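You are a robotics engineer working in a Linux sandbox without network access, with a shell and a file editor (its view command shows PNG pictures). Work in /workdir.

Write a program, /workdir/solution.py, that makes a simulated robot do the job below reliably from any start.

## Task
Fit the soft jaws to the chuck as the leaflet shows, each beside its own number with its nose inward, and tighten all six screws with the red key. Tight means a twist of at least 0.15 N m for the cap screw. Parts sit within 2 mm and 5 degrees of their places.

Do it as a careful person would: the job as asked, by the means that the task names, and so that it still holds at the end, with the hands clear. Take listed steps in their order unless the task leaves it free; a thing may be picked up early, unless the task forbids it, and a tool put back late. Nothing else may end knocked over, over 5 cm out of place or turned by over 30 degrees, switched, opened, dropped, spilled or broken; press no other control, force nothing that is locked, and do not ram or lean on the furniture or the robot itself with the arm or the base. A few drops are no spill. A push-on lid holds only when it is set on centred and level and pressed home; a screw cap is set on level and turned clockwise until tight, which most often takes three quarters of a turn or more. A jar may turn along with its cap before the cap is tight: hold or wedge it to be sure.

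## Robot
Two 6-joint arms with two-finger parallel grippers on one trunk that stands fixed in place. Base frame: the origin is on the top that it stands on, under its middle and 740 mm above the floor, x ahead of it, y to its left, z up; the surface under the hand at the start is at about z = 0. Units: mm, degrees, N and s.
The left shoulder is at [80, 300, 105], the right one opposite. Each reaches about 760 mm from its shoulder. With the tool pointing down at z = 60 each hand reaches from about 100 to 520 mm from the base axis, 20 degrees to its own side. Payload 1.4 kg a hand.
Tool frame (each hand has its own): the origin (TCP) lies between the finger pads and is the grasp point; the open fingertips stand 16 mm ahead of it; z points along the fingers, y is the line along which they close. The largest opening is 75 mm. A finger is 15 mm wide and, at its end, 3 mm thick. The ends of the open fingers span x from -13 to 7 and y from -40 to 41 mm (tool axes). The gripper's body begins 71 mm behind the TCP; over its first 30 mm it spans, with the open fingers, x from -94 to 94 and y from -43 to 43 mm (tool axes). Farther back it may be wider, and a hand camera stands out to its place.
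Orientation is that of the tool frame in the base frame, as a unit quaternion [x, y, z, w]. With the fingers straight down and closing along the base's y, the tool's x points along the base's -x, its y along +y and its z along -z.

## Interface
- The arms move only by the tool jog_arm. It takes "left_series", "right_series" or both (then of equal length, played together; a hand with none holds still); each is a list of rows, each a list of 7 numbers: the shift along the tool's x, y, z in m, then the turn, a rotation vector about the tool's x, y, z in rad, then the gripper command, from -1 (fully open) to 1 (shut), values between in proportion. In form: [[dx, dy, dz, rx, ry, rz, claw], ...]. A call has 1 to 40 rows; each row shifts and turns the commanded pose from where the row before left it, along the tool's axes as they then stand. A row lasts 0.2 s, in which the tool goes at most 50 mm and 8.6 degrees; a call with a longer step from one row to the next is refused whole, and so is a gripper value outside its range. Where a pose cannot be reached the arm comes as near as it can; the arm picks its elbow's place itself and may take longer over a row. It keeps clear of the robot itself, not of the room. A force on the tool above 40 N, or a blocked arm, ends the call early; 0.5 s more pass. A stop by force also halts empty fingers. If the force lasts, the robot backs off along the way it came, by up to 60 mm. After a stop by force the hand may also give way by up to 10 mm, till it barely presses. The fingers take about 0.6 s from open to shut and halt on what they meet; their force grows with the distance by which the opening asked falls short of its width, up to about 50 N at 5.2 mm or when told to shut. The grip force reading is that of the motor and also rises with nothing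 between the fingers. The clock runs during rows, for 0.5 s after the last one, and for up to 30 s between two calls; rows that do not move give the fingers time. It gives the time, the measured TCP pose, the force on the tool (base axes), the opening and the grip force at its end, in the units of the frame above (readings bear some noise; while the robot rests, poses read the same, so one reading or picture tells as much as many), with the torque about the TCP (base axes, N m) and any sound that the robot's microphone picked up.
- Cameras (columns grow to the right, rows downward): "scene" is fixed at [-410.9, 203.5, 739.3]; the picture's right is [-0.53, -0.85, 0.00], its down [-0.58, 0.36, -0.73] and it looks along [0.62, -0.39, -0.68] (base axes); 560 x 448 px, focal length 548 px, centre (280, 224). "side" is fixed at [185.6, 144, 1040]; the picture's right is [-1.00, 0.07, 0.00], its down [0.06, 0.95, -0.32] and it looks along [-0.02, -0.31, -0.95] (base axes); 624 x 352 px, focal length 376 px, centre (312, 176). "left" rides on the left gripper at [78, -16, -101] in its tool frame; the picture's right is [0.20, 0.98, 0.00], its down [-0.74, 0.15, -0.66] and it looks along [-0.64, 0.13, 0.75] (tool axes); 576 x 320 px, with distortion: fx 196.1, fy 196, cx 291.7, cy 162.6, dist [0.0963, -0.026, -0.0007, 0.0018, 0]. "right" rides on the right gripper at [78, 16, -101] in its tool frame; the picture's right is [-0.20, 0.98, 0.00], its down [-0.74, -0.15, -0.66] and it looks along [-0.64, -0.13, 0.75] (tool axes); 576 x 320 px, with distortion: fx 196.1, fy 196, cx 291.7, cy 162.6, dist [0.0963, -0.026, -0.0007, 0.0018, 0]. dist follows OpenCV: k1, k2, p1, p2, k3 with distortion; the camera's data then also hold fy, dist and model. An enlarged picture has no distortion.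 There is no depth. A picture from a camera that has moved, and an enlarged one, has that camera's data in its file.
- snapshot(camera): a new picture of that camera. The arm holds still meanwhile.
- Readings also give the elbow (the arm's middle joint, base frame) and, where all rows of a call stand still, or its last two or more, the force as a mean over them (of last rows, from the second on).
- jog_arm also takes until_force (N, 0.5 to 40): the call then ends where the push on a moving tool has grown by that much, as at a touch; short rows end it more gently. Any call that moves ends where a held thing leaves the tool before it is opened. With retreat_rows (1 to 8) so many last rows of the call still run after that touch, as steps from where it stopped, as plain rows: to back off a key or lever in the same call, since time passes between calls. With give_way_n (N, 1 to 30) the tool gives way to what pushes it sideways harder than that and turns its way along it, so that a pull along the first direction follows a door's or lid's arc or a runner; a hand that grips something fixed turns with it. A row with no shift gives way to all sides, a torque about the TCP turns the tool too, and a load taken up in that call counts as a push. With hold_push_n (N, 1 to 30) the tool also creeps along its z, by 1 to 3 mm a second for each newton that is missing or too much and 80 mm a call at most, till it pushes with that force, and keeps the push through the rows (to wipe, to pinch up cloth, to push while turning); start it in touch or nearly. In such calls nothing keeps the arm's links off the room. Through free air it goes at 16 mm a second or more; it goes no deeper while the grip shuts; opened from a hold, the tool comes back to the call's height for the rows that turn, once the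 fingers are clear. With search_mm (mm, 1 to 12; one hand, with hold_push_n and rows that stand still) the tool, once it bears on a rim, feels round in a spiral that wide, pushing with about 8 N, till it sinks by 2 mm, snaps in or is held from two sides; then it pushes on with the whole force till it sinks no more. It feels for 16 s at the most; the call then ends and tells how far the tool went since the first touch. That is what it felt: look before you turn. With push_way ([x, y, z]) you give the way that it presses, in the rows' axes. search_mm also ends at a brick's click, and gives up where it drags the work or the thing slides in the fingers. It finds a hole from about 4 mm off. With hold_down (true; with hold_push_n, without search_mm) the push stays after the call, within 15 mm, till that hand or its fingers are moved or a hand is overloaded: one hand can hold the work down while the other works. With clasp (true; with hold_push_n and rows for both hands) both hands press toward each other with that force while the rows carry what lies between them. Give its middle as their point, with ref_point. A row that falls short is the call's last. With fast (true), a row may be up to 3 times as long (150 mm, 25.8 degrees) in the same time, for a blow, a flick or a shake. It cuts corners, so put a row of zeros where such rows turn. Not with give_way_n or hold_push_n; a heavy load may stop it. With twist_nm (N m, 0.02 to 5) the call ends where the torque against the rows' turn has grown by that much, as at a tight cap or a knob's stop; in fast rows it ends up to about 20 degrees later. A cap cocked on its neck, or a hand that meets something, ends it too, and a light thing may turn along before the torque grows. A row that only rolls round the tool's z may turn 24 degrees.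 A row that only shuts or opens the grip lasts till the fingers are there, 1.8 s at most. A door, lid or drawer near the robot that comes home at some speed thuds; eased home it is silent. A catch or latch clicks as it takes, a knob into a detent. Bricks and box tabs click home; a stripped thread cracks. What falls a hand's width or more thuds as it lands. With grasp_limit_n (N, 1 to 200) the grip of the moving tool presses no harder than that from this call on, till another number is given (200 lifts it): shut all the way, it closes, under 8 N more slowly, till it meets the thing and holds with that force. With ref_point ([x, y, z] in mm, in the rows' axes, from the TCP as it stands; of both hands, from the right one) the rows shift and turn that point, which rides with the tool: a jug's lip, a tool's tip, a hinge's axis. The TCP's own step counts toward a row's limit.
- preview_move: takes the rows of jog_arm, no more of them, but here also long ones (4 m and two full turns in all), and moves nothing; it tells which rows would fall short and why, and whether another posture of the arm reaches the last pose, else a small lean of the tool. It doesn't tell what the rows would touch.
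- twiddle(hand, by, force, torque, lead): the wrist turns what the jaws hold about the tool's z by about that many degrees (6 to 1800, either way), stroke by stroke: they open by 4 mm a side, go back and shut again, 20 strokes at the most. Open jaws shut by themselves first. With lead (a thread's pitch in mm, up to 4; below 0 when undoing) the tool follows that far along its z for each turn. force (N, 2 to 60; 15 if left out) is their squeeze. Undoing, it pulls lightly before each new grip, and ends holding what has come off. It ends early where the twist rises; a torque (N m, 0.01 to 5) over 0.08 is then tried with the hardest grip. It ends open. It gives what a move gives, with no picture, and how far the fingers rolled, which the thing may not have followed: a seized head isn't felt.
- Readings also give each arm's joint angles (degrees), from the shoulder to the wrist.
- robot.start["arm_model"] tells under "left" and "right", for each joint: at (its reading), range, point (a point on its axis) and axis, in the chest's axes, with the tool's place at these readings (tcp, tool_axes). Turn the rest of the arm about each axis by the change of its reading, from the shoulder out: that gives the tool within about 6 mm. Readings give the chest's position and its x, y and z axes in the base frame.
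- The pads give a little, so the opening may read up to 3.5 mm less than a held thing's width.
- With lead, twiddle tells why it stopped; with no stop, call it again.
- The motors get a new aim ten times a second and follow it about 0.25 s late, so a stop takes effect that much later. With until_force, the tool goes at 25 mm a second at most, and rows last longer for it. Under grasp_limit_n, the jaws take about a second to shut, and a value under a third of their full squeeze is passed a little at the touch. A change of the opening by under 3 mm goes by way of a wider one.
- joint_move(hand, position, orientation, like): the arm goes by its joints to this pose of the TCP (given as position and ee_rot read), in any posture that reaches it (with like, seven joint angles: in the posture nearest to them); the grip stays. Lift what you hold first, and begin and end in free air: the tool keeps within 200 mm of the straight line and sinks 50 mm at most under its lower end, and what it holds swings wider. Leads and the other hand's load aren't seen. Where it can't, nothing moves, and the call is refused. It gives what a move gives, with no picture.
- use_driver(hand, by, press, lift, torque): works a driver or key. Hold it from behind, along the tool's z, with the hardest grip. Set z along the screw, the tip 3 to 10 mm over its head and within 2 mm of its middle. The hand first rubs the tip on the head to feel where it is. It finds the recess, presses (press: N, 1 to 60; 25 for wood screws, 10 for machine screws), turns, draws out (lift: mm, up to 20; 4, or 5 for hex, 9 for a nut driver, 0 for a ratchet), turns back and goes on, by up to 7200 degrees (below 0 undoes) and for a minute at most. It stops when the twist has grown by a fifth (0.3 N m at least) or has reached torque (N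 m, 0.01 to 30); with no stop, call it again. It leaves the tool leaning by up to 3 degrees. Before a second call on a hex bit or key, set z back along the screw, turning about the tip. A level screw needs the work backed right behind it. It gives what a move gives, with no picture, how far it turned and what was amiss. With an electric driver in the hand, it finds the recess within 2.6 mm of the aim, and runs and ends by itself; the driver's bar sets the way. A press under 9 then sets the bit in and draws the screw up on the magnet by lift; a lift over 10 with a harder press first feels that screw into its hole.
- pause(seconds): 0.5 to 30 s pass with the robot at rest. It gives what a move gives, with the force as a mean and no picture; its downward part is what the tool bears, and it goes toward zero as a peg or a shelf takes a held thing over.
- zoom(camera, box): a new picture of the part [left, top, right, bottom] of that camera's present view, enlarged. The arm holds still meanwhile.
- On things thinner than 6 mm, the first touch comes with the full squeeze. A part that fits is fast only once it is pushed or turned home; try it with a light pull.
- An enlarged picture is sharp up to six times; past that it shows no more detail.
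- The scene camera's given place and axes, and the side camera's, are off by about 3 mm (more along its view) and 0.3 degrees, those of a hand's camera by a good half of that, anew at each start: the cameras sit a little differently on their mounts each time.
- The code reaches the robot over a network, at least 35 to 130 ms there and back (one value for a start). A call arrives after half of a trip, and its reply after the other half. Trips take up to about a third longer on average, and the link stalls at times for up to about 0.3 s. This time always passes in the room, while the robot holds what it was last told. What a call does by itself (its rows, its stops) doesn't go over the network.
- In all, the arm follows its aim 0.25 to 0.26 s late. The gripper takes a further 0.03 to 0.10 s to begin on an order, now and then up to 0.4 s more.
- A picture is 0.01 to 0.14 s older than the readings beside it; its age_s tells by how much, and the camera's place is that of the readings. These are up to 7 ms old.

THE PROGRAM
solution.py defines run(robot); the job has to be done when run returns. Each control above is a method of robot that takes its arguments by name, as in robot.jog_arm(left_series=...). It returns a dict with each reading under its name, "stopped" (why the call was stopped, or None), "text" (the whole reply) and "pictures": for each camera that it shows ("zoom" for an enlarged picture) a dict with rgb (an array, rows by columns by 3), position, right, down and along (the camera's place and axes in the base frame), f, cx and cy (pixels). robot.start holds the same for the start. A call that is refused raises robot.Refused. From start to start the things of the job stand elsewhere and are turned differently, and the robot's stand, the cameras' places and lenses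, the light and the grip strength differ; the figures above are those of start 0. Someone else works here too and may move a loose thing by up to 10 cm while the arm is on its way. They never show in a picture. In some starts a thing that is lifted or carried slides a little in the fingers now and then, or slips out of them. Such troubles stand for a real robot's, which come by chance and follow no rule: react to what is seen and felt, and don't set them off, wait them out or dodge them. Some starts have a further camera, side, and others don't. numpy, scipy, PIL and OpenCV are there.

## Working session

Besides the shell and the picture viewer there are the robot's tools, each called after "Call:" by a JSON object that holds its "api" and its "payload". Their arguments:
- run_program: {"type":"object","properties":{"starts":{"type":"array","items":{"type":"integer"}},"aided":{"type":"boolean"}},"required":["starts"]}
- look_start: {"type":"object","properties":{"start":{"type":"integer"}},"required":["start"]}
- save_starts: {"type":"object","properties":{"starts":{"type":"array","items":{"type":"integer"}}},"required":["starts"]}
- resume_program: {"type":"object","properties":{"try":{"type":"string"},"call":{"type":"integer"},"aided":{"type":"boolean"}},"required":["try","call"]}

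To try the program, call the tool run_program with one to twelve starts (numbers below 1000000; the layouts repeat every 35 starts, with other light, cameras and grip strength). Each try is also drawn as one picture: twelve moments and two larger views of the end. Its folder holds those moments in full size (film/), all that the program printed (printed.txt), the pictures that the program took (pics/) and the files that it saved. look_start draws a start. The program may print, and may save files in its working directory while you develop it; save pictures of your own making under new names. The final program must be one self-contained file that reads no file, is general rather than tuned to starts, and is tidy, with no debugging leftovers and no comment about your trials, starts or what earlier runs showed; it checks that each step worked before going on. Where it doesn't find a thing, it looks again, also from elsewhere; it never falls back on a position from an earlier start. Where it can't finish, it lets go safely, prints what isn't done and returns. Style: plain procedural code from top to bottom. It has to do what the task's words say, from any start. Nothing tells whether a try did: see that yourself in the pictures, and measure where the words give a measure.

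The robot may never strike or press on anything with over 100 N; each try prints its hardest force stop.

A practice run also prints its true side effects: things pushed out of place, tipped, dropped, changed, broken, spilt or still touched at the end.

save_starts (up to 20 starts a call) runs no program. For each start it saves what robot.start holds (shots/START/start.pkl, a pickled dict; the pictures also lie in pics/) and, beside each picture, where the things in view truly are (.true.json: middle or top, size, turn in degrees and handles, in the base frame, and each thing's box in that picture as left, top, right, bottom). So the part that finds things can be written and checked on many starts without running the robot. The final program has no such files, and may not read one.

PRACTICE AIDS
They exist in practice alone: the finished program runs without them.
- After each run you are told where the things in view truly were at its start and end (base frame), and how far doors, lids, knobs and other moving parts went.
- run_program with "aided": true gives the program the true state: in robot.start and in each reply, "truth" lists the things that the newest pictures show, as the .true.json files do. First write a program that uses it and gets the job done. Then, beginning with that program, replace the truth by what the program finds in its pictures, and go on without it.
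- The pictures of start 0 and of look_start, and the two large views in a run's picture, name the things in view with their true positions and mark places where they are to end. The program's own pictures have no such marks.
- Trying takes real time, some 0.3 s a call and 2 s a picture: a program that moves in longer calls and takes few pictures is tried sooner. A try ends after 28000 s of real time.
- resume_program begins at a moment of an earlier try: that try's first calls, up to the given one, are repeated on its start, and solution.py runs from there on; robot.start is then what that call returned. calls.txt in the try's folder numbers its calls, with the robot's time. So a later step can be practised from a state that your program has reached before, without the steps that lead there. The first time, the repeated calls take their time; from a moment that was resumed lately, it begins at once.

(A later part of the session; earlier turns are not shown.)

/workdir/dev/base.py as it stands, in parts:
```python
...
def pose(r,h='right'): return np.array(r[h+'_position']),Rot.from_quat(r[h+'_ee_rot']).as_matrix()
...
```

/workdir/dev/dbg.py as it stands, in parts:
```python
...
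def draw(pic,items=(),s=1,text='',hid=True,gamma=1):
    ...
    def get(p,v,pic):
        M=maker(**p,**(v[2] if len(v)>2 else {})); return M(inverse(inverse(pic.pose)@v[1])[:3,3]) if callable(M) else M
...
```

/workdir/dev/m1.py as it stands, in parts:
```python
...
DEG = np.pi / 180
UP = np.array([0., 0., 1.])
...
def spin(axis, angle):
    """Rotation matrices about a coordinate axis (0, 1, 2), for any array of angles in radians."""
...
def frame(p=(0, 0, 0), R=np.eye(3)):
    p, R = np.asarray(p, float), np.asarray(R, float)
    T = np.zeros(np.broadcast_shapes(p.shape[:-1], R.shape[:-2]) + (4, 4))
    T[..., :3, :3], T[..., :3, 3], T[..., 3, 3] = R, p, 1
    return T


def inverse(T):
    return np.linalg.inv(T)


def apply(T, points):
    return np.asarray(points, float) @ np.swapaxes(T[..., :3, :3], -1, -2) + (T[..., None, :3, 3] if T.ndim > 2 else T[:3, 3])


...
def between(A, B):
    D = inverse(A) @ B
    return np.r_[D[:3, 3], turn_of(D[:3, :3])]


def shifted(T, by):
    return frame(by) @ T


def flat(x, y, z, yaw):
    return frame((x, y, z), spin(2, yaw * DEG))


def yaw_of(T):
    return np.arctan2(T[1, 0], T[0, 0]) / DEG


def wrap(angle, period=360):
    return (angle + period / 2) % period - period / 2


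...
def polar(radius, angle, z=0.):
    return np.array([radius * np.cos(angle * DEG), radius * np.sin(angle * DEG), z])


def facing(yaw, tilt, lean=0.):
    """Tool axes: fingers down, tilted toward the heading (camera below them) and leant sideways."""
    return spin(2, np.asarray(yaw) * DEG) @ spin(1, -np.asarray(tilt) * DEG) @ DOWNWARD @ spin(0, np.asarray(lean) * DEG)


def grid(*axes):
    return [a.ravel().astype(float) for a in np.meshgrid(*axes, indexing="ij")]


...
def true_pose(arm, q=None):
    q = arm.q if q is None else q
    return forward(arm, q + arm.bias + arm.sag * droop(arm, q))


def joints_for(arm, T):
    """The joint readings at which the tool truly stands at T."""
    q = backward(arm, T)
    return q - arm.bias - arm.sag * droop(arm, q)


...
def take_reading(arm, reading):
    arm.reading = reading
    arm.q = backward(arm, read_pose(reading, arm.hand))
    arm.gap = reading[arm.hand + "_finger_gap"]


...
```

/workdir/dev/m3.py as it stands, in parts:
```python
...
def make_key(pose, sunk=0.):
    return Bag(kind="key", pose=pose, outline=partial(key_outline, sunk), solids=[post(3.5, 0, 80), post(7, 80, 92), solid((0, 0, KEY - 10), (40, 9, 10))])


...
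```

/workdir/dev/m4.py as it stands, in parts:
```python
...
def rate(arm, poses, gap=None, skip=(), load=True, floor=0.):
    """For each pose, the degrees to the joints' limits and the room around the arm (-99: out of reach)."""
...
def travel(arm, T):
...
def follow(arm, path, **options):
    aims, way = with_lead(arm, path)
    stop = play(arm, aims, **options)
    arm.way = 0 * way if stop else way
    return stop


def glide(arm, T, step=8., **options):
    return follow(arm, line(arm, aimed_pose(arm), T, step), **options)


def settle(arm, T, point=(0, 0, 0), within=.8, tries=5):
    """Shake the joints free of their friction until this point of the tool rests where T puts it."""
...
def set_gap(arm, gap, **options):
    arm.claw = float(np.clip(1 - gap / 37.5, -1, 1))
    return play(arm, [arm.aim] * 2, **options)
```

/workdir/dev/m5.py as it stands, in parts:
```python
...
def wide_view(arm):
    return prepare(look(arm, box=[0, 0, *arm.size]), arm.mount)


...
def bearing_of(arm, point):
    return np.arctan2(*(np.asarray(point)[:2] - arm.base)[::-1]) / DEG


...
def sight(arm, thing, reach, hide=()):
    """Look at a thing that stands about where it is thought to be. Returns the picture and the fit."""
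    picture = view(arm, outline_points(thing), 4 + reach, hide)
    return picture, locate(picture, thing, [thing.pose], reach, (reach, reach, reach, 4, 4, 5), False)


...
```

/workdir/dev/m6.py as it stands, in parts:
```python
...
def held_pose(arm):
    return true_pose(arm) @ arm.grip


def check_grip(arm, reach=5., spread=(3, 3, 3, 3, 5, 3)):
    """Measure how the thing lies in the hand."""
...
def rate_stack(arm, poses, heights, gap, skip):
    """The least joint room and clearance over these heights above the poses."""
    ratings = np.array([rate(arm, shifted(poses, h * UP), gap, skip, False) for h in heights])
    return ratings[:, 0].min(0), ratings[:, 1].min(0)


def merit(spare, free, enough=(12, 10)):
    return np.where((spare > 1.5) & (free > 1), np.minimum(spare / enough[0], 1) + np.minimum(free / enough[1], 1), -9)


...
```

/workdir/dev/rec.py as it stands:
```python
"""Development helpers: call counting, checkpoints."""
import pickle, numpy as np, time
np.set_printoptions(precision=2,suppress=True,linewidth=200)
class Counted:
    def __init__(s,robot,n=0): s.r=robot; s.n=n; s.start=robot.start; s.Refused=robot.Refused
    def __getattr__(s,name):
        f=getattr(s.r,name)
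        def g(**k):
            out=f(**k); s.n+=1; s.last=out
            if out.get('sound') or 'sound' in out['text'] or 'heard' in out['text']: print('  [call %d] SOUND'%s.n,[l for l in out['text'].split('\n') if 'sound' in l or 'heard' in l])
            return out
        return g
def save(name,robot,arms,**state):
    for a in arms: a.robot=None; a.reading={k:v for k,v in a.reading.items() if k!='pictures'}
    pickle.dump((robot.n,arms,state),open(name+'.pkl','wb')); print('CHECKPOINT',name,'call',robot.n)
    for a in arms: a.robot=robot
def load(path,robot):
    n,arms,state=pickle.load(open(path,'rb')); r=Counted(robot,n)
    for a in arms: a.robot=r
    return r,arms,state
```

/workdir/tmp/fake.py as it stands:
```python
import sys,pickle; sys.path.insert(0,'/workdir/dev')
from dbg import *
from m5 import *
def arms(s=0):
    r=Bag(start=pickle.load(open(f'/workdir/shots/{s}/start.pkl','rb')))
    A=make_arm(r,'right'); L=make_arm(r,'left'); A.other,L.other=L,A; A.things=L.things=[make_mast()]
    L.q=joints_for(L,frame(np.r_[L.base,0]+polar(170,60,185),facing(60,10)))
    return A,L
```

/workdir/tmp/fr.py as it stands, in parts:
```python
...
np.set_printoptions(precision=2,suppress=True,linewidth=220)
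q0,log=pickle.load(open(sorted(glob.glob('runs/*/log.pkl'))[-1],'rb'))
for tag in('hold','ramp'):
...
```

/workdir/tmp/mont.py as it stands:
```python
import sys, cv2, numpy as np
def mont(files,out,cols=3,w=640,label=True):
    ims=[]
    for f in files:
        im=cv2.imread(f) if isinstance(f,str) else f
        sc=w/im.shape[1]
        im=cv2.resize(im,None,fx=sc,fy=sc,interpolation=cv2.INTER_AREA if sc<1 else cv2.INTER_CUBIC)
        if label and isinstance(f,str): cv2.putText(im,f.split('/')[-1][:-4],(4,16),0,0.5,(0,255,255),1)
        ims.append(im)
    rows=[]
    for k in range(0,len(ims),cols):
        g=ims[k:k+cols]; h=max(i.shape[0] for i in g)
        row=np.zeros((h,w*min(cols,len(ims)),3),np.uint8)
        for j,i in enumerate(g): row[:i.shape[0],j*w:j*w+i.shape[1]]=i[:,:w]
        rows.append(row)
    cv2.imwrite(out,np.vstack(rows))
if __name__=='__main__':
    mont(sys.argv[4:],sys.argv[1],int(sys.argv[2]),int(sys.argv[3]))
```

Call:
{"api": "resume_program", "payload": {"try": "013_start5", "call": 139, "aided": true}}

```text
start 5: the program ran to its end; ended at 367 s after 107 calls; force stops 0; side effects: none; picture: runs/015_start5/film.png
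truly, at the start (base frame, mm): soft jaw middle [226.0, 51.0, 15.0], turned 136.0 degrees; soft jaw middle [139.0, -73.0, 15.0], turned -160.0 degrees; soft jaw middle [263.0, -135.0, 15.0], turned -31.0 degrees; cap screw middle [432.0, -352.0, 18.0], turned -99.0 degrees; cap screw middle [457.0, -466.0, 18.0], turned -104.0 degrees; cap screw middle [485.0, -540.0, 18.0], turned 5.0 degrees; cap screw middle [506.0, -336.0, 18.0], turned -76.0 degrees; cap screw middle [555.0, -392.0, 24.0], turned 45.0 degrees; cap screw middle [600.0, -395.0, 18.0], turned -12.0 degrees; g clamp middle [269.0, 382.0, 13.0], turned -60.0 degrees; chuck leaflet middle [557.0, -5.0, 133.0], turned -32.0 degrees
truly, at the end (base frame, mm): soft jaw middle [418.0, -218.0, 77.0], turned 45.0 degrees; soft jaw middle [139.0, -73.0, 15.0], turned -160.0 degrees; soft jaw middle [397.0, -296.0, 77.0], turned -75.0 degrees; cap screw middle [415.0, -221.0, 81.0], turned -18.0 degrees; cap screw middle [457.0, -466.0, 18.0], turned -104.0 degrees; cap screw middle [637.0, -192.0, 5.0], turned 40.0 degrees; cap screw middle [403.0, -317.0, 81.0], turned 66.0 degrees; cap screw middle [396.0, -292.0, 81.0], turned 58.0 degrees; cap screw middle [600.0, -395.0, 18.0], turned -12.0 degrees; g clamp middle [269.0, 382.0, 13.0], turned -60.0 degrees; t-handle hex key middle [686.0, -474.0, 65.0], turned -45.0 degrees; chuck leaflet middle [557.0, -5.0, 133.0], turned -32.0 degrees; duct tape middle [-49.0, 714.0, 24.0], turned -45.0 degrees
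9  0.09 -0.  ] [0.31 0.26 0.47 0.52 0.58 1.  ] gap 11.5
jaw 0.9591836734693877 94 [-0.61 -1.51  0.45 -0.39 -0.64 -0.84] [0.24 0.13 0.26 0.25 0.38 0.2 ]
settled [-0.14  0.16  2.34]
-4 [-1.14  0.05 -3.87] [0.4, 1.3, 0.6]
-8 [-0.06  0.07 -7.69] [1.0, -0.9, 0.6]
-11 [-0.67  0.36 -9.  ] [0.0, -0.8, 3.2]
-14 [-0.44  0.03 -9.14] [1.5, 0.0, 3.8]
-17 [-0.65  0.62 -9.15] [2.2, 0.3, 3.3]
-20 [-0.28  0.18 -9.48] [0.8, -0.3, 6.4]
wiggle [-0.11  0.98 -9.4 ] [-0.2, 0.2, 4.7]
wiggle [ 0.2   1.05 -9.45] [0.4, 0.5, 4.4]
dropped 0.3333333333333333 [ -7.3   -1.98 -20.86]
pick 2.0 -10.022889599463594 20.0
hover 0.9736842105263158 [ 2.16 -1.13 -3.28 -0.43  0.12 -0.17] [0.74 0.27 0.62 0.41 0.92 1.  ]
[-0.75 -0.44  0.93]
at grasp [ 0.43 -1.08  0.01  0.    0.    0.  ] [2.2, -0.4, -0.2]
59.4 12.1
in hand 0.88 30 [ 2.11  0.08  0.74  0.81 -3.46 -0.  ] [0.48 0.18 0.59 0.46 0.85 1.  ] gap 12.1
grip [ 2.22  0.06  0.82  0.92 -3.39  0.12]
put 2.0 2.45822908928282
in hand 0.88 30 [ 0.11 -0.09 -0.1  -0.02 -0.   -0.  ] [0.39 0.15 0.47 0.41 0.71 1.  ] gap 12.1
jaw 0.9516129032258065 118 [ 1.22  0.29 -0.24  0.13 -0.74  1.04] [0.17 0.15 0.21 0.21 0.28 0.21]
settled [-0.15  0.63  3.05]
-4 [ 0.14  0.44 -2.65] [0.2, -0.2, -0.2]
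-8 [ 0.04  0.25 -6.25] [-0.4, 0.8, -1.1]
-11 [ 0.44 -0.24 -8.95] [1.7, -0.1, 1.6]
-14 [ 0.56  1.22 -9.  ] [1.8, -0.8, 3.6]
-17 [ 0.45 -0.12 -9.41] [-0.1, -0.2, 4.2]
-20 [ 0.6  -0.2  -9.55] [0.0, 0.8, 6.2]
wiggle [ 1.58  1.44 -9.63] [-0.1, 0.6, 7.5]
wiggle [  2.48   0.64 -19.65] [1.1, -0.2, 0.5]
dropped 0.5 [ -1.    -0.24 -28.1 ]
pick 1.380247374019289 -43.93552647626328 10.0
hover 0.8846153846153846 [ 0.71 -2.71 -3.22 -1.76 -0.65 -0.17] [0.26 0.34 0.79 0.33 0.29 1.  ]
[ 0.07 -0.64  0.18]
at grasp [ 0.76 -0.16  1.09  0.   -0.   -0.  ] [-3.8, -0.5, -0.3]
60.3 11.5
in hand 1.0 32 [ 1.16  1.13  0.03  1.73 -4.21 -0.  ] [0.24 0.38 0.66 0.64 0.36 1.  ] gap 11.5
grip [ 1.03  1.25  1.52  1.77 -4.3   0.12]
put 1.3776610090662342 98.10546265916457
in hand 0.77 24 [-0.16  0.27  0.32  1.84  0.9   0.  ] [0.22 0.37 0.58 0.73 0.4  1.  ] gap 11.5
jaw 0.9772727272727273 86 [ 0.17  0.01  0.83  0.14 -0.12  0.27] [0.28 0.13 0.53 0.27 0.24 0.17]
settled [-0.75 -0.22  2.82]
-4 [ 0.67  0.1  -2.13] [0.4, -0.2, 0.5]
-8 [-0.4   1.07 -7.36] [0.7, -0.2, 0.1]
-11 [ 0.22  0.95 -9.71] [1.5, -0.2, 0.7]
-14 [  0.22   0.99 -11.09] [1.5, 0.4, 1.5]
-17 [  0.14   0.95 -15.97] [1.0, 0.2, 0.2]
-20 [ -0.01   1.18 -18.99] [0.0, 0.7, -0.5]
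dropped 0.4166666666666667 [ -1.43  -4.04 -24.98]
CHECKPOINT screws call 246
```

```bash
cd /workdir; head -32 runs/015_start5/printed.txt;  python3 tmp/mont.py tmp/a.jpg 6 330 $(ls runs/015_start5/pics/*zoom.png | tail -24)
```

```text
pick 1.7589682147235226 -57.26557756739387 10.0
hover 0.25 [ 7.84  3.77  0.08  0.38 -0.81 -0.17] [0.46 0.88 1.74 0.8  0.39 1.  ]
[0.68 0.27 1.63]
at grasp [-0.09  0.17 -1.99  0.   -0.   -0.  ] [0.6, 0.5, -0.2]
60.4 10.4
in hand 0.89 31 [-2.87 -3.07 -0.08 -2.9   5.95  0.  ] [0.24 0.42 0.68 0.83 0.54 1.  ] gap 10.4
grip [-3.38 -2.28 -3.29 -2.6   6.27  0.01]
put 2.0 13.711000295440815
in hand 0.86 30 [ 0.31 -0.37 -0.72  0.55  0.29  0.  ] [0.22 0.38 0.57 1.62 0.96 1.  ] gap 10.4
jaw 0.9541284403669725 104 [-0.43 -1.76  0.55 -0.51 -0.73 -0.19] [0.3  0.12 0.31 0.22 0.31 0.15]
settled [0.04 0.54 4.05]
-4 [-0.07  0.73 -2.2 ] [2.6, -0.1, 1.6]
-8 [-0.    0.93 -6.88] [0.8, 0.7, -0.2]
-11 [ 0.88  0.3  -8.15] [1.2, 0.2, 1.3]
-14 [  0.59   0.27 -12.32] [1.4, -0.6, -0.5]
-17 [  0.58   0.46 -15.52] [-0.3, -0.5, -0.4]
-20 [  0.57   0.46 -18.82] [1.2, 0.4, 0.6]
dropped 0.5 [ -3.18  -2.92 -26.27]
pick 2.0 -29.33804908983131 20.0
hover 0.9464285714285714 [ 1.55 -1.94 -1.94 -0.98 -0.03 -0.17] [0.35 0.27 0.59 0.3  0.36 1.  ]
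[-0.13  0.09  1.33]
at grasp [-0.57 -0.01 -1.82  0.   -0.   -0.  ] [0.2, 0.6, 0.0]
59.7 11.5
in hand 0.91 32 [ 1.08 -0.43  0.32 -0.61 -3.64 -0.  ] [0.38 0.32 0.58 0.6  0.69 1.  ] gap 11.5
grip [ 1.78 -0.82 -1.13 -0.61 -3.48  0.05]
put 2.0 15.766137139753106
in hand 0.89 31 [ 0.34 -0.24 -0.36  0.09  0.09 -0.  ] [0.31 0.26 0.47 0.52 0.58 1.  ] gap 11.5
jaw 0.9591836734693877 94 [-0.61 -1.51  0.45 -0.39 -0.64 -0.84] [0.24 0.13 0.26 0.25 0.38 0.2 ]
settled [-0.14  0.16  2.34]
-4 [-1.14  0.05 -3.87] [0.4, 1.3, 0.6]
-8 [-0.06  0.07 -7.69] [1.0, -0.9, 0.6]
-11 [-0.67  0.36 -9.  ] [0.0, -0.8, 3.2]
```

View /workdir/tmp/a.jpg

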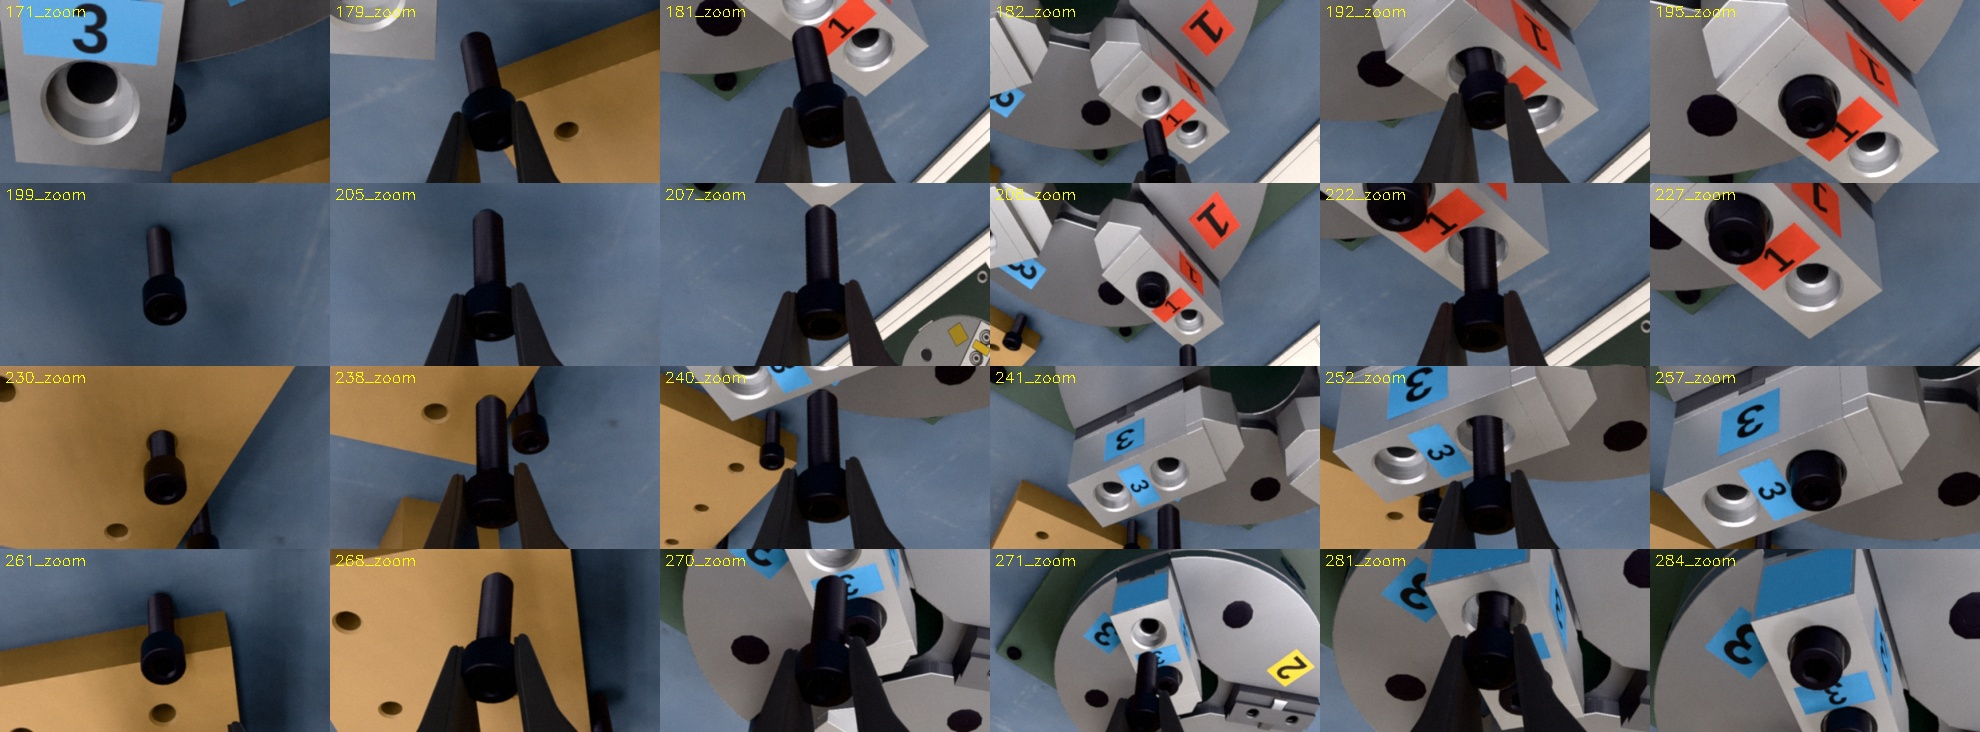

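```bash
cd /workdir; cat >> dev/rec.py <<'E'
import m1,m3,m5,copy,atexit
LOG=[]
_fit=m3.fit
def record(tag,pic,thing,pose,**more):
    p=copy.copy(pic); p.blurs={}; LOG.append(dict(tag=tag,pic=p,outline=thing.outline,pose=pose.copy(),**more))
def dump(): pickle.dump(LOG,open('log.pkl','wb'))
_locate=m5.locate
def locate(picture,thing,poses,*a,**k):
    f=_locate(picture,thing,poses,*a,**k); record(thing.kind,picture,thing,f.pose,prior=poses[0].copy(),share=f.share); return f
import sys
for n,m in list(sys.modules.items()):
    if n[0]=='m' and n[1:].isdigit() and hasattr(m,'locate'): m.locate=locate
E
cat > solution.py <<'E'
import sys,pickle,time; sys.path.insert(0,'/workdir/dev')
from m6 import *
from rec import *
D6=np.array([1,1,1,DEG,DEG,DEG])
def rel(A,T): return between(T,held_pose(A))/D6
def run(robot):
    robot,(A,L),S=load('/workdir/runs/015_start5/screws.pkl',robot); chuck=S['chuck']; jaws=S['jaws']; screws=S['screws']; key=S['key']
    yaw,tilt,off=grid((0,-8,8,16),(45,50,55,60,65),(8,))
    R=facing(0*tilt,tilt); G=frame(np.c_[-off,0*off,100+0*off]-R@[0,0,6],R); P=key.pose@frame(R=spin(2,yaw*DEG))@G
    sp,fr=rate_stack(A,P,(0,25,50),44,[key]); print(np.c_[yaw,tilt,sp,fr])
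    i=np.argmax(merit(sp,fr,(5,10))-tilt/50-abs(yaw)/50); print(yaw[i],tilt[i]); set_gap(A,44)
    travel(A,P[i]@frame((0,0,-45))@frame(P[i][:3,:3].T@[0,0,25]))
    p,f=sight(A,key,12); print('hover',f.share,between(key.pose,f.pose)/D6,f.doubt); key.pose=f.pose
    T=key.pose@flat(0,0,0,yaw[i])@G[i]; glide(A,shifted(T,15*UP)@frame((0,0,-10))); glide(A,T,4); print('at grasp',between(T,true_pose(A)),A.reading['right_ft_force'])
    set_gap(A,0); print(A.reading['right_grip_force'],A.gap); A.held,A.grip=key,inverse(true_pose(A))@key.pose@flat(0,0,0,yaw[i])
    glide(A,shifted(T,55*UP),4); print(A.reading['right_ft_force']); key.outline=make_key(T,1).outline
    check_grip(A,5,(3,3,3,3,3,3)); check_grip(A,2,(3,3,3,3,3,3)); print(A.grip)
    sc=screws[0]; top=apply(jaws[0].pose,(13,0,36.5)); b=bearing_of(A,top)
    for y in range(-100,101,20): print(y,[rate(A,np.array([flat(*top+z*UP,b+y)@inverse(A.grip)]),skip=[sc,jaws[0]]) for z in (-12,8)])
    travel(A,flat(*top+20*UP,b+55)@inverse(A.grip)); check_grip(A,2,(3,3,3,3,3,3))
    save('key',robot,[A,L],**S); dump()
    wide_view(A); robot.zoom(camera='scene',box=[180,130,400,306])
E
```

```text
(no output)
```

Call:
{"api": "resume_program", "payload": {"try": "015_start5", "call": 246, "aided": true}}

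```text
start 5: the program ran to its end; ended at 389 s after 13 calls; force stops 0; side effects: ch key is still touched; picture: runs/016_start5/film.png
truly, at the start (base frame, mm): soft jaw middle [226.0, 51.0, 15.0], turned 136.0 degrees; soft jaw middle [139.0, -73.0, 15.0], turned -160.0 degrees; soft jaw middle [263.0, -135.0, 15.0], turned -31.0 degrees; cap screw middle [432.0, -352.0, 18.0], turned -99.0 degrees; cap screw middle [457.0, -466.0, 18.0], turned -104.0 degrees; cap screw middle [485.0, -540.0, 18.0], turned 5.0 degrees; cap screw middle [506.0, -336.0, 18.0], turned -76.0 degrees; cap screw middle [555.0, -392.0, 24.0], turned 45.0 degrees; cap screw middle [600.0, -395.0, 18.0], turned -12.0 degrees; g clamp middle [269.0, 382.0, 13.0], turned -60.0 degrees; chuck leaflet middle [557.0, -5.0, 133.0], turned -32.0 degrees
truly, at the end (base frame, mm): soft jaw middle [418.0, -218.0, 77.0], turned 45.0 degrees; soft jaw middle [139.0, -73.0, 15.0], turned -160.0 degrees; soft jaw middle [397.0, -296.0, 77.0], turned -75.0 degrees; cap screw middle [415.0, -221.0, 81.0], turned -18.0 degrees; cap screw middle [457.0, -466.0, 18.0], turned -104.0 degrees; cap screw middle [637.0, -192.0, 5.0], turned 40.0 degrees; cap screw middle [403.0, -317.0, 81.0], turned 66.0 degrees; cap screw middle [396.0, -292.0, 81.0], turned 58.0 degrees; cap screw middle [600.0, -395.0, 18.0], turned -12.0 degrees; t-handle hex key middle [416.0, -220.0, 172.0], turned 68.0 degrees; g clamp middle [269.0, 382.0, 13.0], turned -60.0 degrees; chuck leaflet middle [557.0, -5.0, 133.0], turned -32.0 degrees; duct tape middle [-49.0, 714.0, 24.0], turned -45.0 degrees
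[[  0.    45.   -99.   -99.  ]
 [  0.    50.   -99.   -99.  ]
 [  0.    55.   -99.   -99.  ]
 [  0.    60.    18.27  39.52]
 [  0.    65.    31.71  28.24]
 [ -8.    45.   -99.   -99.  ]
 [ -8.    50.   -99.   -99.  ]
 [ -8.    55.   -99.   -99.  ]
 [ -8.    60.    -7.73 -99.  ]
 [ -8.    65.    19.72  35.82]
 [  8.    45.   -99.   -99.  ]
 [  8.    50.   -99.   -99.  ]
 [  8.    55.    10.5   48.85]
 [  8.    60.    27.66  37.19]
 [  8.    65.    38.98  25.41]
 [ 16.    45.   -99.   -99.  ]
 [ 16.    50.   -99.   -99.  ]
 [ 16.    55.    18.55  50.54]
 [ 16.    60.    33.    39.13]
 [ 16.    65.    43.46  27.68]]
0.0 60.0
hover 0.9540229885057471 [-2.06 -0.92 -1.07 -0.12 -0.54 -0.53] [1.07 0.16 0.21 0.12 0.31 0.18]
at grasp [ 0.71 -2.15 -0.42  0.   -0.    0.  ] [-2.6, 0.3, 0.0]
59.8 17.3
[-4.1, 0.9, -1.7]
in hand 0.83 62 [ 0.49  0.32  0.04  0.05 -2.72  0.02] [0.89 0.17 0.14 0.17 0.35 2.94] gap 17.1
in hand 0.82 70 [ 0.27 -0.05 -0.01  0.01  0.13 -0.05] [0.88 0.17 0.08 0.16 0.22 2.99] gap 17.1
[[-0.54 -0.   -0.84 81.03]
 [-0.    1.   -0.    1.13]
 [ 0.84 -0.   -0.54 63.14]
 [ 0.    0.    0.    1.  ]]
-100 [(array([-43.39]), array([-99.])), (array([-52.47]), array([-99.]))]
-80 [(array([-13.55]), array([-99.])), (array([-18.73]), array([-99.]))]
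-60 [(array([21.77]), array([16.97])), (array([17.13]), array([19.15]))]
-40 [(array([33.47]), array([16.97])), (array([33.47]), array([19.14]))]
-20 [(array([48.59]), array([16.97])), (array([53.36]), array([19.14]))]
0 [(array([45.65]), array([16.97])), (array([50.43]), array([19.14]))]
20 [(array([48.71]), array([16.98])), (array([53.49]), array([19.15]))]
40 [(array([36.36]), array([16.98])), (array([36.36]), array([19.15]))]
60 [(array([21.8]), array([16.98])), (array([17.17]), array([19.15]))]
80 [(array([-13.52]), array([-99.])), (array([-18.72]), array([-99.]))]
100 [(array([-43.65]), array([-99.])), (array([-53.27]), array([-99.]))]
in hand 0.77 67 [ 3.48 -0.63 -0.23 -0.04  0.19 -0.02] [0.97 0.18 0.1  0.17 0.26 2.99] gap 17.1
CHECKPOINT key call 257
```

```bash
cd /workdir; cat > tmp/lg.py <<'E'
from fake import *
import sys
LOG=pickle.load(open(sys.argv[1]+'/log.pkl','rb'))
sel=eval('LOG'+sys.argv[2]) if len(sys.argv)>2 else LOG
cols=int(sys.argv[3]) if len(sys.argv)>3 else 3
ims=[draw(e['pic'],[(e['pose'],e['outline'])],text='%d %s %.2f'%([id(x) for x in LOG].index(id(e)),e['tag'],e.get('share',0)),gamma=.7) for e in sel]
mont(ims,'tmp/a.jpg',cols,min(576,1900//cols))
E
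python3 tmp/lg.py runs/016_start5;  python3 tmp/mont.py tmp/b.jpg 2 700 $(ls runs/016_start5/pics/*zoom.png | tail -2)
```

```text
(no output)
```

View /workdir/tmp/a.jpg

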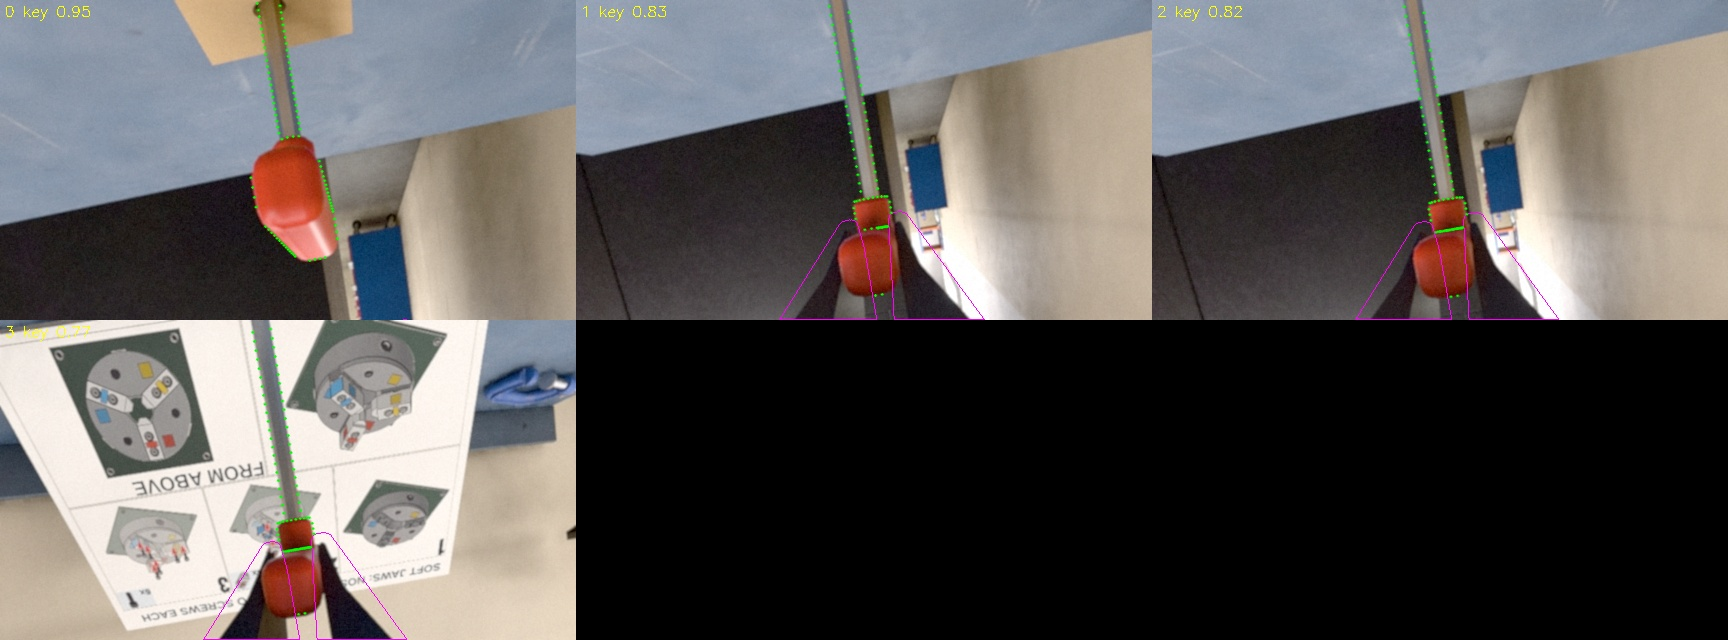

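View /workdir/tmp/b.jpg

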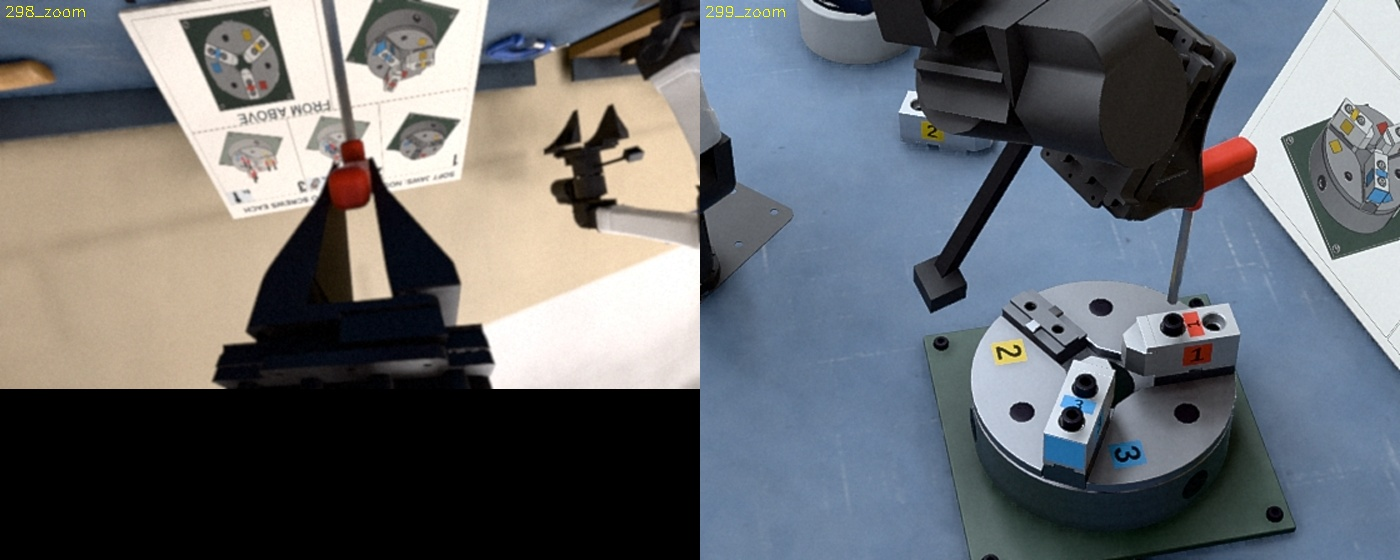

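```bash
cd /workdir; cat > solution.py <<'E'
import sys,pickle,time; sys.path.insert(0,'/workdir/dev')
from m6 import *
from rec import *
D6=np.array([1,1,1,DEG,DEG,DEG])
def run(robot):
    robot,(A,L),S=load('/workdir/runs/016_start5/key.pkl',robot); chuck=S['chuck']; jaws=S['jaws']; screws=S['screws']; key=S['key']
    top=apply(jaws[0].pose,(13,0,36.5)); b=bearing_of(A,top)
    A.grip=A.grip@frame((-2,.3,0))
    def K(y,d): return flat(*top+d,b+y)@inverse(A.grip)
    def st(tag=''): H=held_pose(A); print(tag,H[:3,3]-top,round(wrap(yaw_of(H)-b),1),H[:2,2]/DEG,A.reading['right_ft_force'],A.reading['right_moment'])
    def shot():
        r=robot.zoom(camera='scene',box=[295,175,388,250])
        print('   truth',[(t['name'][:5],t['centre'],t['yaw'],t['tilt']) for t in r['truth'] if t['name'][:3] in('cap','t-h') and abs(t['centre'][0]-415)+abs(t['centre'][1]+221)<20])
    glide(A,K(55,4*UP)); settle(A,K(55,4*UP),A.grip[:3,3]); st('settled'); shot()
    for z in (0,-3,-6,-9): glide(A,K(55,z*UP),2); st(z)
    shot()
    for y in range(45,-66,-10): follow(A,joints_for(A,np.array([K(y+d,-9*UP) for d in (7.5,5,2.5,0)]))); st(y)
    shot()
    glide(A,K(-65,5*UP),3); st('up')
    follow(A,joints_for(A,np.array([K(y,5*UP) for y in range(-60,56,5)]))); settle(A,K(55,4*UP),A.grip[:3,3]); st('settled')
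    glide(A,K(55,-1*UP),2); st()
    r=robot.jog_arm(right_series=[[0,0,0,0,0,0,1]]*5,hold_push_n=8,search_mm=5,push_way=(true_pose(A)[:3,:3].T@-UP).tolist()); take_reading(A,r); print(r['text'][:400],r['stopped']); st('search'); shot()
    print([l for l in r['text'].split('\n') if not l.startswith(('left','right','chest','truth'))])
E
```

```text
(no output)
```

Call:
{"api": "resume_program", "payload": {"try": "016_start5", "call": 257, "aided": true}}

```text
start 5: the program ran to its end; ended at 449 s after 30 calls; force stops 0; side effects: ch key is still touched; picture: runs/017_start5/film.png
truly, at the start (base frame, mm): soft jaw middle [226.0, 51.0, 15.0], turned 136.0 degrees; soft jaw middle [139.0, -73.0, 15.0], turned -160.0 degrees; soft jaw middle [263.0, -135.0, 15.0], turned -31.0 degrees; cap screw middle [432.0, -352.0, 18.0], turned -99.0 degrees; cap screw middle [457.0, -466.0, 18.0], turned -104.0 degrees; cap screw middle [485.0, -540.0, 18.0], turned 5.0 degrees; cap screw middle [506.0, -336.0, 18.0], turned -76.0 degrees; cap screw middle [555.0, -392.0, 24.0], turned 45.0 degrees; cap screw middle [600.0, -395.0, 18.0], turned -12.0 degrees; g clamp middle [269.0, 382.0, 13.0], turned -60.0 degrees; chuck leaflet middle [557.0, -5.0, 133.0], turned -32.0 degrees
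truly, at the end (base frame, mm): soft jaw middle [418.0, -218.0, 77.0], turned 45.0 degrees; soft jaw middle [139.0, -73.0, 15.0], turned -160.0 degrees; soft jaw middle [397.0, -296.0, 77.0], turned -75.0 degrees; cap screw middle [415.0, -221.0, 81.0], turned -108.0 degrees; cap screw middle [457.0, -466.0, 18.0], turned -104.0 degrees; cap screw middle [637.0, -192.0, 5.0], turned 40.0 degrees; cap screw middle [403.0, -317.0, 81.0], turned 66.0 degrees; cap screw middle [396.0, -292.0, 81.0], turned 58.0 degrees; cap screw middle [600.0, -395.0, 18.0], turned -12.0 degrees; t-handle hex key middle [414.0, -221.0, 149.0], turned 71.0 degrees; g clamp middle [269.0, 382.0, 13.0], turned -60.0 degrees; chuck leaflet middle [557.0, -5.0, 133.0], turned -32.0 degrees; duct tape middle [-49.0, 714.0, 24.0], turned -45.0 degrees
3, -0.02, 0.0]
   truth [('cap s', [415.0, -221.0, 81.0], -18.0, 0), ('t-han', [417.0, -219.0, 159.0], 68.0, 3)]
0 [ 0.25 -0.11  0.57] 54.6 [ 0.19 -0.02] [0.4, 0.0, -0.4] [0.01, 0.03, 0.0]
-3 [ 0.16  0.16 -1.73] 54.8 [ 0.11 -0.01] [0.6, -1.0, 0.7] [-0.02, 0.03, 0.0]
-6 [-0.37 -0.23 -2.5 ] 54.6 [-0.09  0.1 ] [-1.2, -0.5, 1.1] [-0.08, 0.09, 0.05]
-9 [-0.47  0.03 -2.66] 54.8 [-0.38 -0.04] [-0.1, -1.5, 2.2] [-0.15, 0.12, 0.02]
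   truth [('cap s', [415.0, -221.0, 81.0], -18.0, 0), ('t-han', [416.0, -219.0, 153.0], 68.0, 3)]
45 [-0.94  0.9  -2.8 ] 45.1 [-0.18 -0.29] [-0.6, -1.3, 2.8] [-0.08, 0.07, 0.01]
35 [-0.89  0.93 -3.62] 34.9 [-0.32 -0.34] [0.3, -2.1, 2.7] [-0.14, 0.14, 0.0]
25 [-1.23  1.34 -5.72] 25.0 [-0.13 -0.39] [0.7, -1.6, 2.4] [-0.03, 0.06, 0.04]
15 [-0.7   1.42 -5.94] 15.2 [-0.3  -0.13] [-0.9, -0.6, 1.2] [-0.03, 0.04, 0.01]
5 [-0.77  1.55 -5.82] 5.5 [-0.42 -0.03] [-0.5, -0.8, 2.4] [-0.04, 0.11, 0.01]
-5 [-0.98  1.79 -6.12] -4.7 [-0.2  -0.13] [-0.9, 0.0, -1.0] [-0.08, -0.04, 0.02]
-15 [-0.96  2.1  -5.95] -14.6 [-0.06 -0.08] [1.0, -0.1, -1.2] [-0.01, -0.13, 0.04]
-25 [-0.57  2.12 -5.95] -24.5 [-0.09 -0.02] [-0.6, -0.8, 0.5] [-0.02, 0.09, 0.02]
-35 [-0.36  2.13 -6.28] -34.5 [-0.41  0.05] [-1.8, -1.6, -0.9] [0.01, 0.01, 0.01]
-45 [-0.36  2.27 -6.34] -44.7 [-0.29  0.02] [-1.1, -0.7, 0.8] [0.02, 0.1, 0.05]
-55 [-0.12  2.71 -6.17] -54.9 [-0.27 -0.2 ] [-1.5, -0.7, 0.5] [0.01, 0.07, 0.04]
-65 [ 0.46  2.39 -6.15] -64.9 [-0.65 -0.22] [-0.7, -1.1, 1.0] [-0.02, -0.02, 0.0]
   truth [('cap s', [415.0, -221.0, 81.0], -106.0, 0), ('t-han', [416.0, -223.0, 149.0], -51.0, 2)]
up [-0.55  1.87  2.4 ] -65.0 [0.12 0.22] [-0.3, -1.3, -0.9] [0.0, -0.01, 0.01]
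settled [ 0.46 -0.24  4.21] 55.1 [-0.08  0.06] [1.2, -0.6, 0.9] [-0.02, 0.03, -0.01]
 [-0.42 -0.23 -0.21] 55.0 [0.08 0.11] [1.2, 1.4, 1.4] [-0.03, -0.03, 0.02]
time: 448.8
left_position: [144.0, 446.5, 185.1]
left_ee_rot: [-0.498, 0.863, 0.046, 0.076]
left_ft_force: [0.0, 0.7, -0.3]
left_mean force: [0.05, -0.05, 0.03]
left_moment: [-0.02, -0.03, -0.01]
left_finger_gap: 75.1
left_grip_force: 0.0
left_joint angles: [-60.0, -20.0, 0.0, 106.2, 83.7, 90.1, 0.0]
left_elbow: [25.0, 239.0, 353.0]
right_position: [409.4, -237.4, 192.9]
right_ee_rot: [-0.529, 0.6 None
search [ 1.07  4.16 -8.24] 57.8 [-2.65 -5.32] [-1.3, -0.3, 7.3] [0.13, 0.16, -0.01]
   truth [('cap s', [415.0, -221.0, 81.0], -108.0, 0), ('t-han', [414.0, -221.0, 149.0], 71.0, 1)]
['time: 448.8', 'the right tool went since the first touch: [-1.8, -3.0, -1.3]']
```

```bash
cd /workdir; cat > solution.py <<'E'
import sys,pickle,time; sys.path.insert(0,'/workdir/dev')
from m6 import *
from rec import *
D6=np.array([1,1,1,DEG,DEG,DEG])
def run(robot):
    robot,(A,L),S=load('/workdir/runs/016_start5/key.pkl',robot); chuck=S['chuck']; jaws=S['jaws']; screws=S['screws']; key=S['key']
    top=apply(jaws[0].pose,(13,0,36.5)); b=bearing_of(A,top)
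    A.grip=A.grip@frame((0,0,100))@frame(R=spin(1,2.5*DEG))@frame((0,0,-100))@frame((1.5,0,0))
    x=np.zeros(4); P=np.diag([1.,1,4,1]); rng=np.random.default_rng(0)
    def Hm(y): return np.c_[np.eye(2),-spin(2,(b+y)*DEG)[:2,:2]]
    def K(y,z,d=(0,0)): return flat(*top+np.r_[Hm(y)@x+d,z],b+y)@inverse(A.grip)
    def now(): H=held_pose(A); return H[:3,3]-top,wrap(yaw_of(H)-b)
    def st(tag=''): p,y=now(); print(tag,p-np.r_[Hm(y)@x,0],round(y,1),A.reading['right_ft_force'],A.reading['right_moment'])
    def learn():
        nonlocal x,P
        p,y=now(); H=Hm(y); P=P+np.eye(4)*.02; G=P@H.T@np.linalg.inv(H@P@H.T+np.eye(2)*.3); x=x+G@(p[:2]-H@x); P=P-G@H@P
    def truth():
        r=robot.zoom(camera='scene',box=[295,175,388,250])
        return [(t['centre'],t['yaw'],t['tilt']) for t in r['truth'] if t['name'][:3] in('cap','t-h') and abs(t['centre'][0]-415)+abs(t['centre'][1]+221)<20]
    def go(poses,**o): return follow(A,joints_for(A,np.array(poses)),**o)
    glide(A,K(62,4)); level=-6; t0=time.time()
    for n in range(32):
        d=np.zeros(2) if n<8 else polar((0,1,1.5,2,2.5,3)[n%6],rng.uniform(0,360))[:2]
        go([K(62,level+z,d) for z in (6,4,2,0,-2,-4,-5)]); st('%d down %s'%(n,d))
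        go([K(y,level-5,d) for y in (59,56,53,50,47)]); st('  turned')
        if now()[0][2]>level+2:
            go([K(y,level-5,d) for y in range(44,-20,-3)]); st('  more')
            if now()[0][2]>level+2:
                go([K(-20,level+7,d),K(-20,level+8)]+[K(y,level+8) for y in range(-14,63,7)]); print('  MISS'); continue
        elif not d.any(): learn()
        stop=go([K(y,level-4) for y in np.arange(now()[1]-4,-59,-4)]+[K(-58,level-4)],twist_nm=.25); st('  end'); 
        if stop: print(stop); print(truth()); break
        learn(); level=now()[0][2]; print('  x',x,truth())
        go([K(-57,level+z) for z in (0,4,8,10)]+[K(y,level+10) for y in range(-50,63,7)])
    print('real',time.time()-t0)
    save('tight',robot,[A,L],x=x,level=level,**S)
    if stop:
        y0=now()[1]; level=now()[0][2]
        for dy in (0,1,2,3,4,5,6): go([K(y0-dy,level-4)]*3); st('push %d'%dy)
        print(truth())
E
```

```text
(no output)
```

Call:
{"api": "resume_program", "payload": {"try": "016_start5", "call": 257, "aided": true}}

```text
start 5: the program ran to its end; ended at 839 s after 152 calls; force stops 0; side effects: ch key is still touched; picture: runs/018_start5/film.png
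truly, at the start (base frame, mm): soft jaw middle [226.0, 51.0, 15.0], turned 136.0 degrees; soft jaw middle [139.0, -73.0, 15.0], turned -160.0 degrees; soft jaw middle [263.0, -135.0, 15.0], turned -31.0 degrees; cap screw middle [432.0, -352.0, 18.0], turned -99.0 degrees; cap screw middle [457.0, -466.0, 18.0], turned -104.0 degrees; cap screw middle [485.0, -540.0, 18.0], turned 5.0 degrees; cap screw middle [506.0, -336.0, 18.0], turned -76.0 degrees; cap screw middle [555.0, -392.0, 24.0], turned 45.0 degrees; cap screw middle [600.0, -395.0, 18.0], turned -12.0 degrees; g clamp middle [269.0, 382.0, 13.0], turned -60.0 degrees; chuck leaflet middle [557.0, -5.0, 133.0], turned -32.0 degrees
truly, at the end (base frame, mm): soft jaw middle [418.0, -218.0, 77.0], turned 45.0 degrees; soft jaw middle [139.0, -73.0, 15.0], turned -160.0 degrees; soft jaw middle [397.0, -296.0, 77.0], turned -75.0 degrees; cap screw middle [415.0, -221.0, 77.0], turned 80.0 degrees; cap screw middle [457.0, -466.0, 18.0], turned -104.0 degrees; cap screw middle [637.0, -192.0, 5.0], turned 40.0 degrees; cap screw middle [403.0, -317.0, 81.0], turned 66.0 degrees; cap screw middle [396.0, -292.0, 81.0], turned 58.0 degrees; cap screw middle [600.0, -395.0, 18.0], turned -12.0 degrees; t-handle hex key middle [415.0, -231.0, 154.0], turned 75.0 degrees; g clamp middle [269.0, 382.0, 13.0], turned -60.0 degrees; chuck leaflet middle [557.0, -5.0, 133.0], turned -32.0 degrees; duct tape middle [-49.0, 714.0, 24.0], turned -45.0 degrees
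.01, 0.01]
  end [ 1.5  -3.22 -3.28] -57.9 [-0.8, -1.3, 0.3] [-0.01, -0.03, 0.0]
  x [ 0.57 -4.56 -5.55  1.34] [([415.0, -221.0, 77.0], 80.0, 0), ([414.0, -231.0, 147.0], -44.0, 2)]
25 down [-0.97 -0.26] [-1.99 -3.98 -3.61] 61.9 [1.4, -0.2, 2.1] [-0.06, 0.06, 0.03]
  turned [-0.74 -0.1  -3.36] 47.7 [1.4, -2.2, 3.1] [-0.04, 0.04, 0.02]
  end [ 1.73 -2.84 -2.94] -58.0 [-1.0, -0.6, 0.4] [0.0, 0.06, 0.01]
  x [ 0.74 -5.09 -6.11  1.34] [([415.0, -221.0, 77.0], 80.0, 0), ([415.0, -232.0, 147.0], -44.0, 2)]
26 down [-0.46  1.43] [-1.84 -0.71 -3.66] 61.9 [0.3, -0.3, 2.2] [-0.04, 0.08, -0.04]
  turned [-0.69 -0.05 -3.17] 47.1 [1.4, -1.1, 2.1] [-0.04, 0.01, -0.01]
  end [ 1.61 -2.33 -2.86] -58.2 [-0.1, -1.5, -0.2] [-0.04, -0.01, 0.04]
  x [ 0.93 -5.5  -6.57  1.35] [([415.0, -221.0, 77.0], 80.0, 0), ([415.0, -232.0, 147.0], -44.0, 3)]
27 down [-1.77  0.93] [-2.49 -1.05 -3.2 ] 61.9 [0.4, -0.9, 2.4] [-0.06, 0.03, -0.03]
  turned [-1.73  1.11 -3.01] 47.7 [0.4, -1.1, 0.4] [0.01, -0.03, 0.01]
  end [ 1.47 -1.58 -2.63] -57.7 [-1.4, -1.7, 0.9] [0.06, 0.06, 0.01]
  x [ 1.13 -5.77 -6.9   1.33] [([415.0, -221.0, 77.0], 80.0, 0), ([415.0, -232.0, 147.0], -44.0, 3)]
28 down [2.46 0.44] [ 0.02 -1.68 -2.74] 61.9 [0.2, 0.1, 2.4] [-0.05, 0.05, -0.03]
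  turned [ 1.82  1.02 -2.68] 47.7 [0.0, 0.4, 1.0] [0.07, 0.0, 0.03]
  end [ 1.61 -1.76 -2.43] -57.9 [-0.8, -1.3, 0.4] [-0.02, 0.03, 0.03]
  x [ 1.36 -6.06 -7.27  1.32] [([415.0, -221.0, 77.0], 80.0, 0), ([416.0, -232.0, 147.0], -44.0, 3)]
29 down [2.13 2.11] [ 0.49  1.54 -2.38] 61.9 [1.0, -0.7, 2.7] [-0.07, 0.05, 0.01]
  turned [ 1.26  2.08 -2.57] 47.4 [0.8, -0.9, 0.9] [0.02, -0.01, 0.02]
  end [ 2.93 -1.74 -2.21] -57.8 [-0.4, -0.8, 0.4] [-0.01, -0.03, 0.01]
  x [ 1.79 -6.35 -7.77  1.17] [([415.0, -221.0, 77.0], 80.0, 0), ([417.0, -232.0, 147.0], -44.0, 3)]
30 down [-0. -0.] [-0.8  -2.33 -2.37] 62.1 [1.1, -1.0, 2.1] [-0.03, 0.05, -0.01]
  turned [-0.22  0.72 -2.22] 47.4 [1.1, -1.6, 2.2] [0.07, 0.06, 0.03]
  end [ 2.78 -1.55 -1.91] -58.1 [0.7, -1.4, 1.0] [0.03, 0.0, 0.03]
  x [ 2.02 -6.62 -8.49  0.77] [([415.0, -221.0, 77.0], 80.0, 0), ([418.0, -233.0, 147.0], -44.0, 3)]
31 down [-0.6 -0.8] [-1.73 -3.75 -2.11] 61.8 [1.1, 0.2, 2.2] [-0.06, 0.05, 0.01]
  turned [-0.51 -0.51 -1.92] 47.5 [0.6, -1.0, 0.9] [0.05, -0.02, 0.0]
  end [ 2.51 -1.21 -1.66] -58.2 [0.3, -2.2, -1.4] [-0.02, 0.01, -0.01]
  x [ 2.38 -6.91 -8.89  0.52] [([415.0, -221.0, 77.0], 80.0, 0), ([418.0, -233.0, 147.0], -44.0, 3)]
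real 465.69993352890015
CHECKPOINT tight call 409
```

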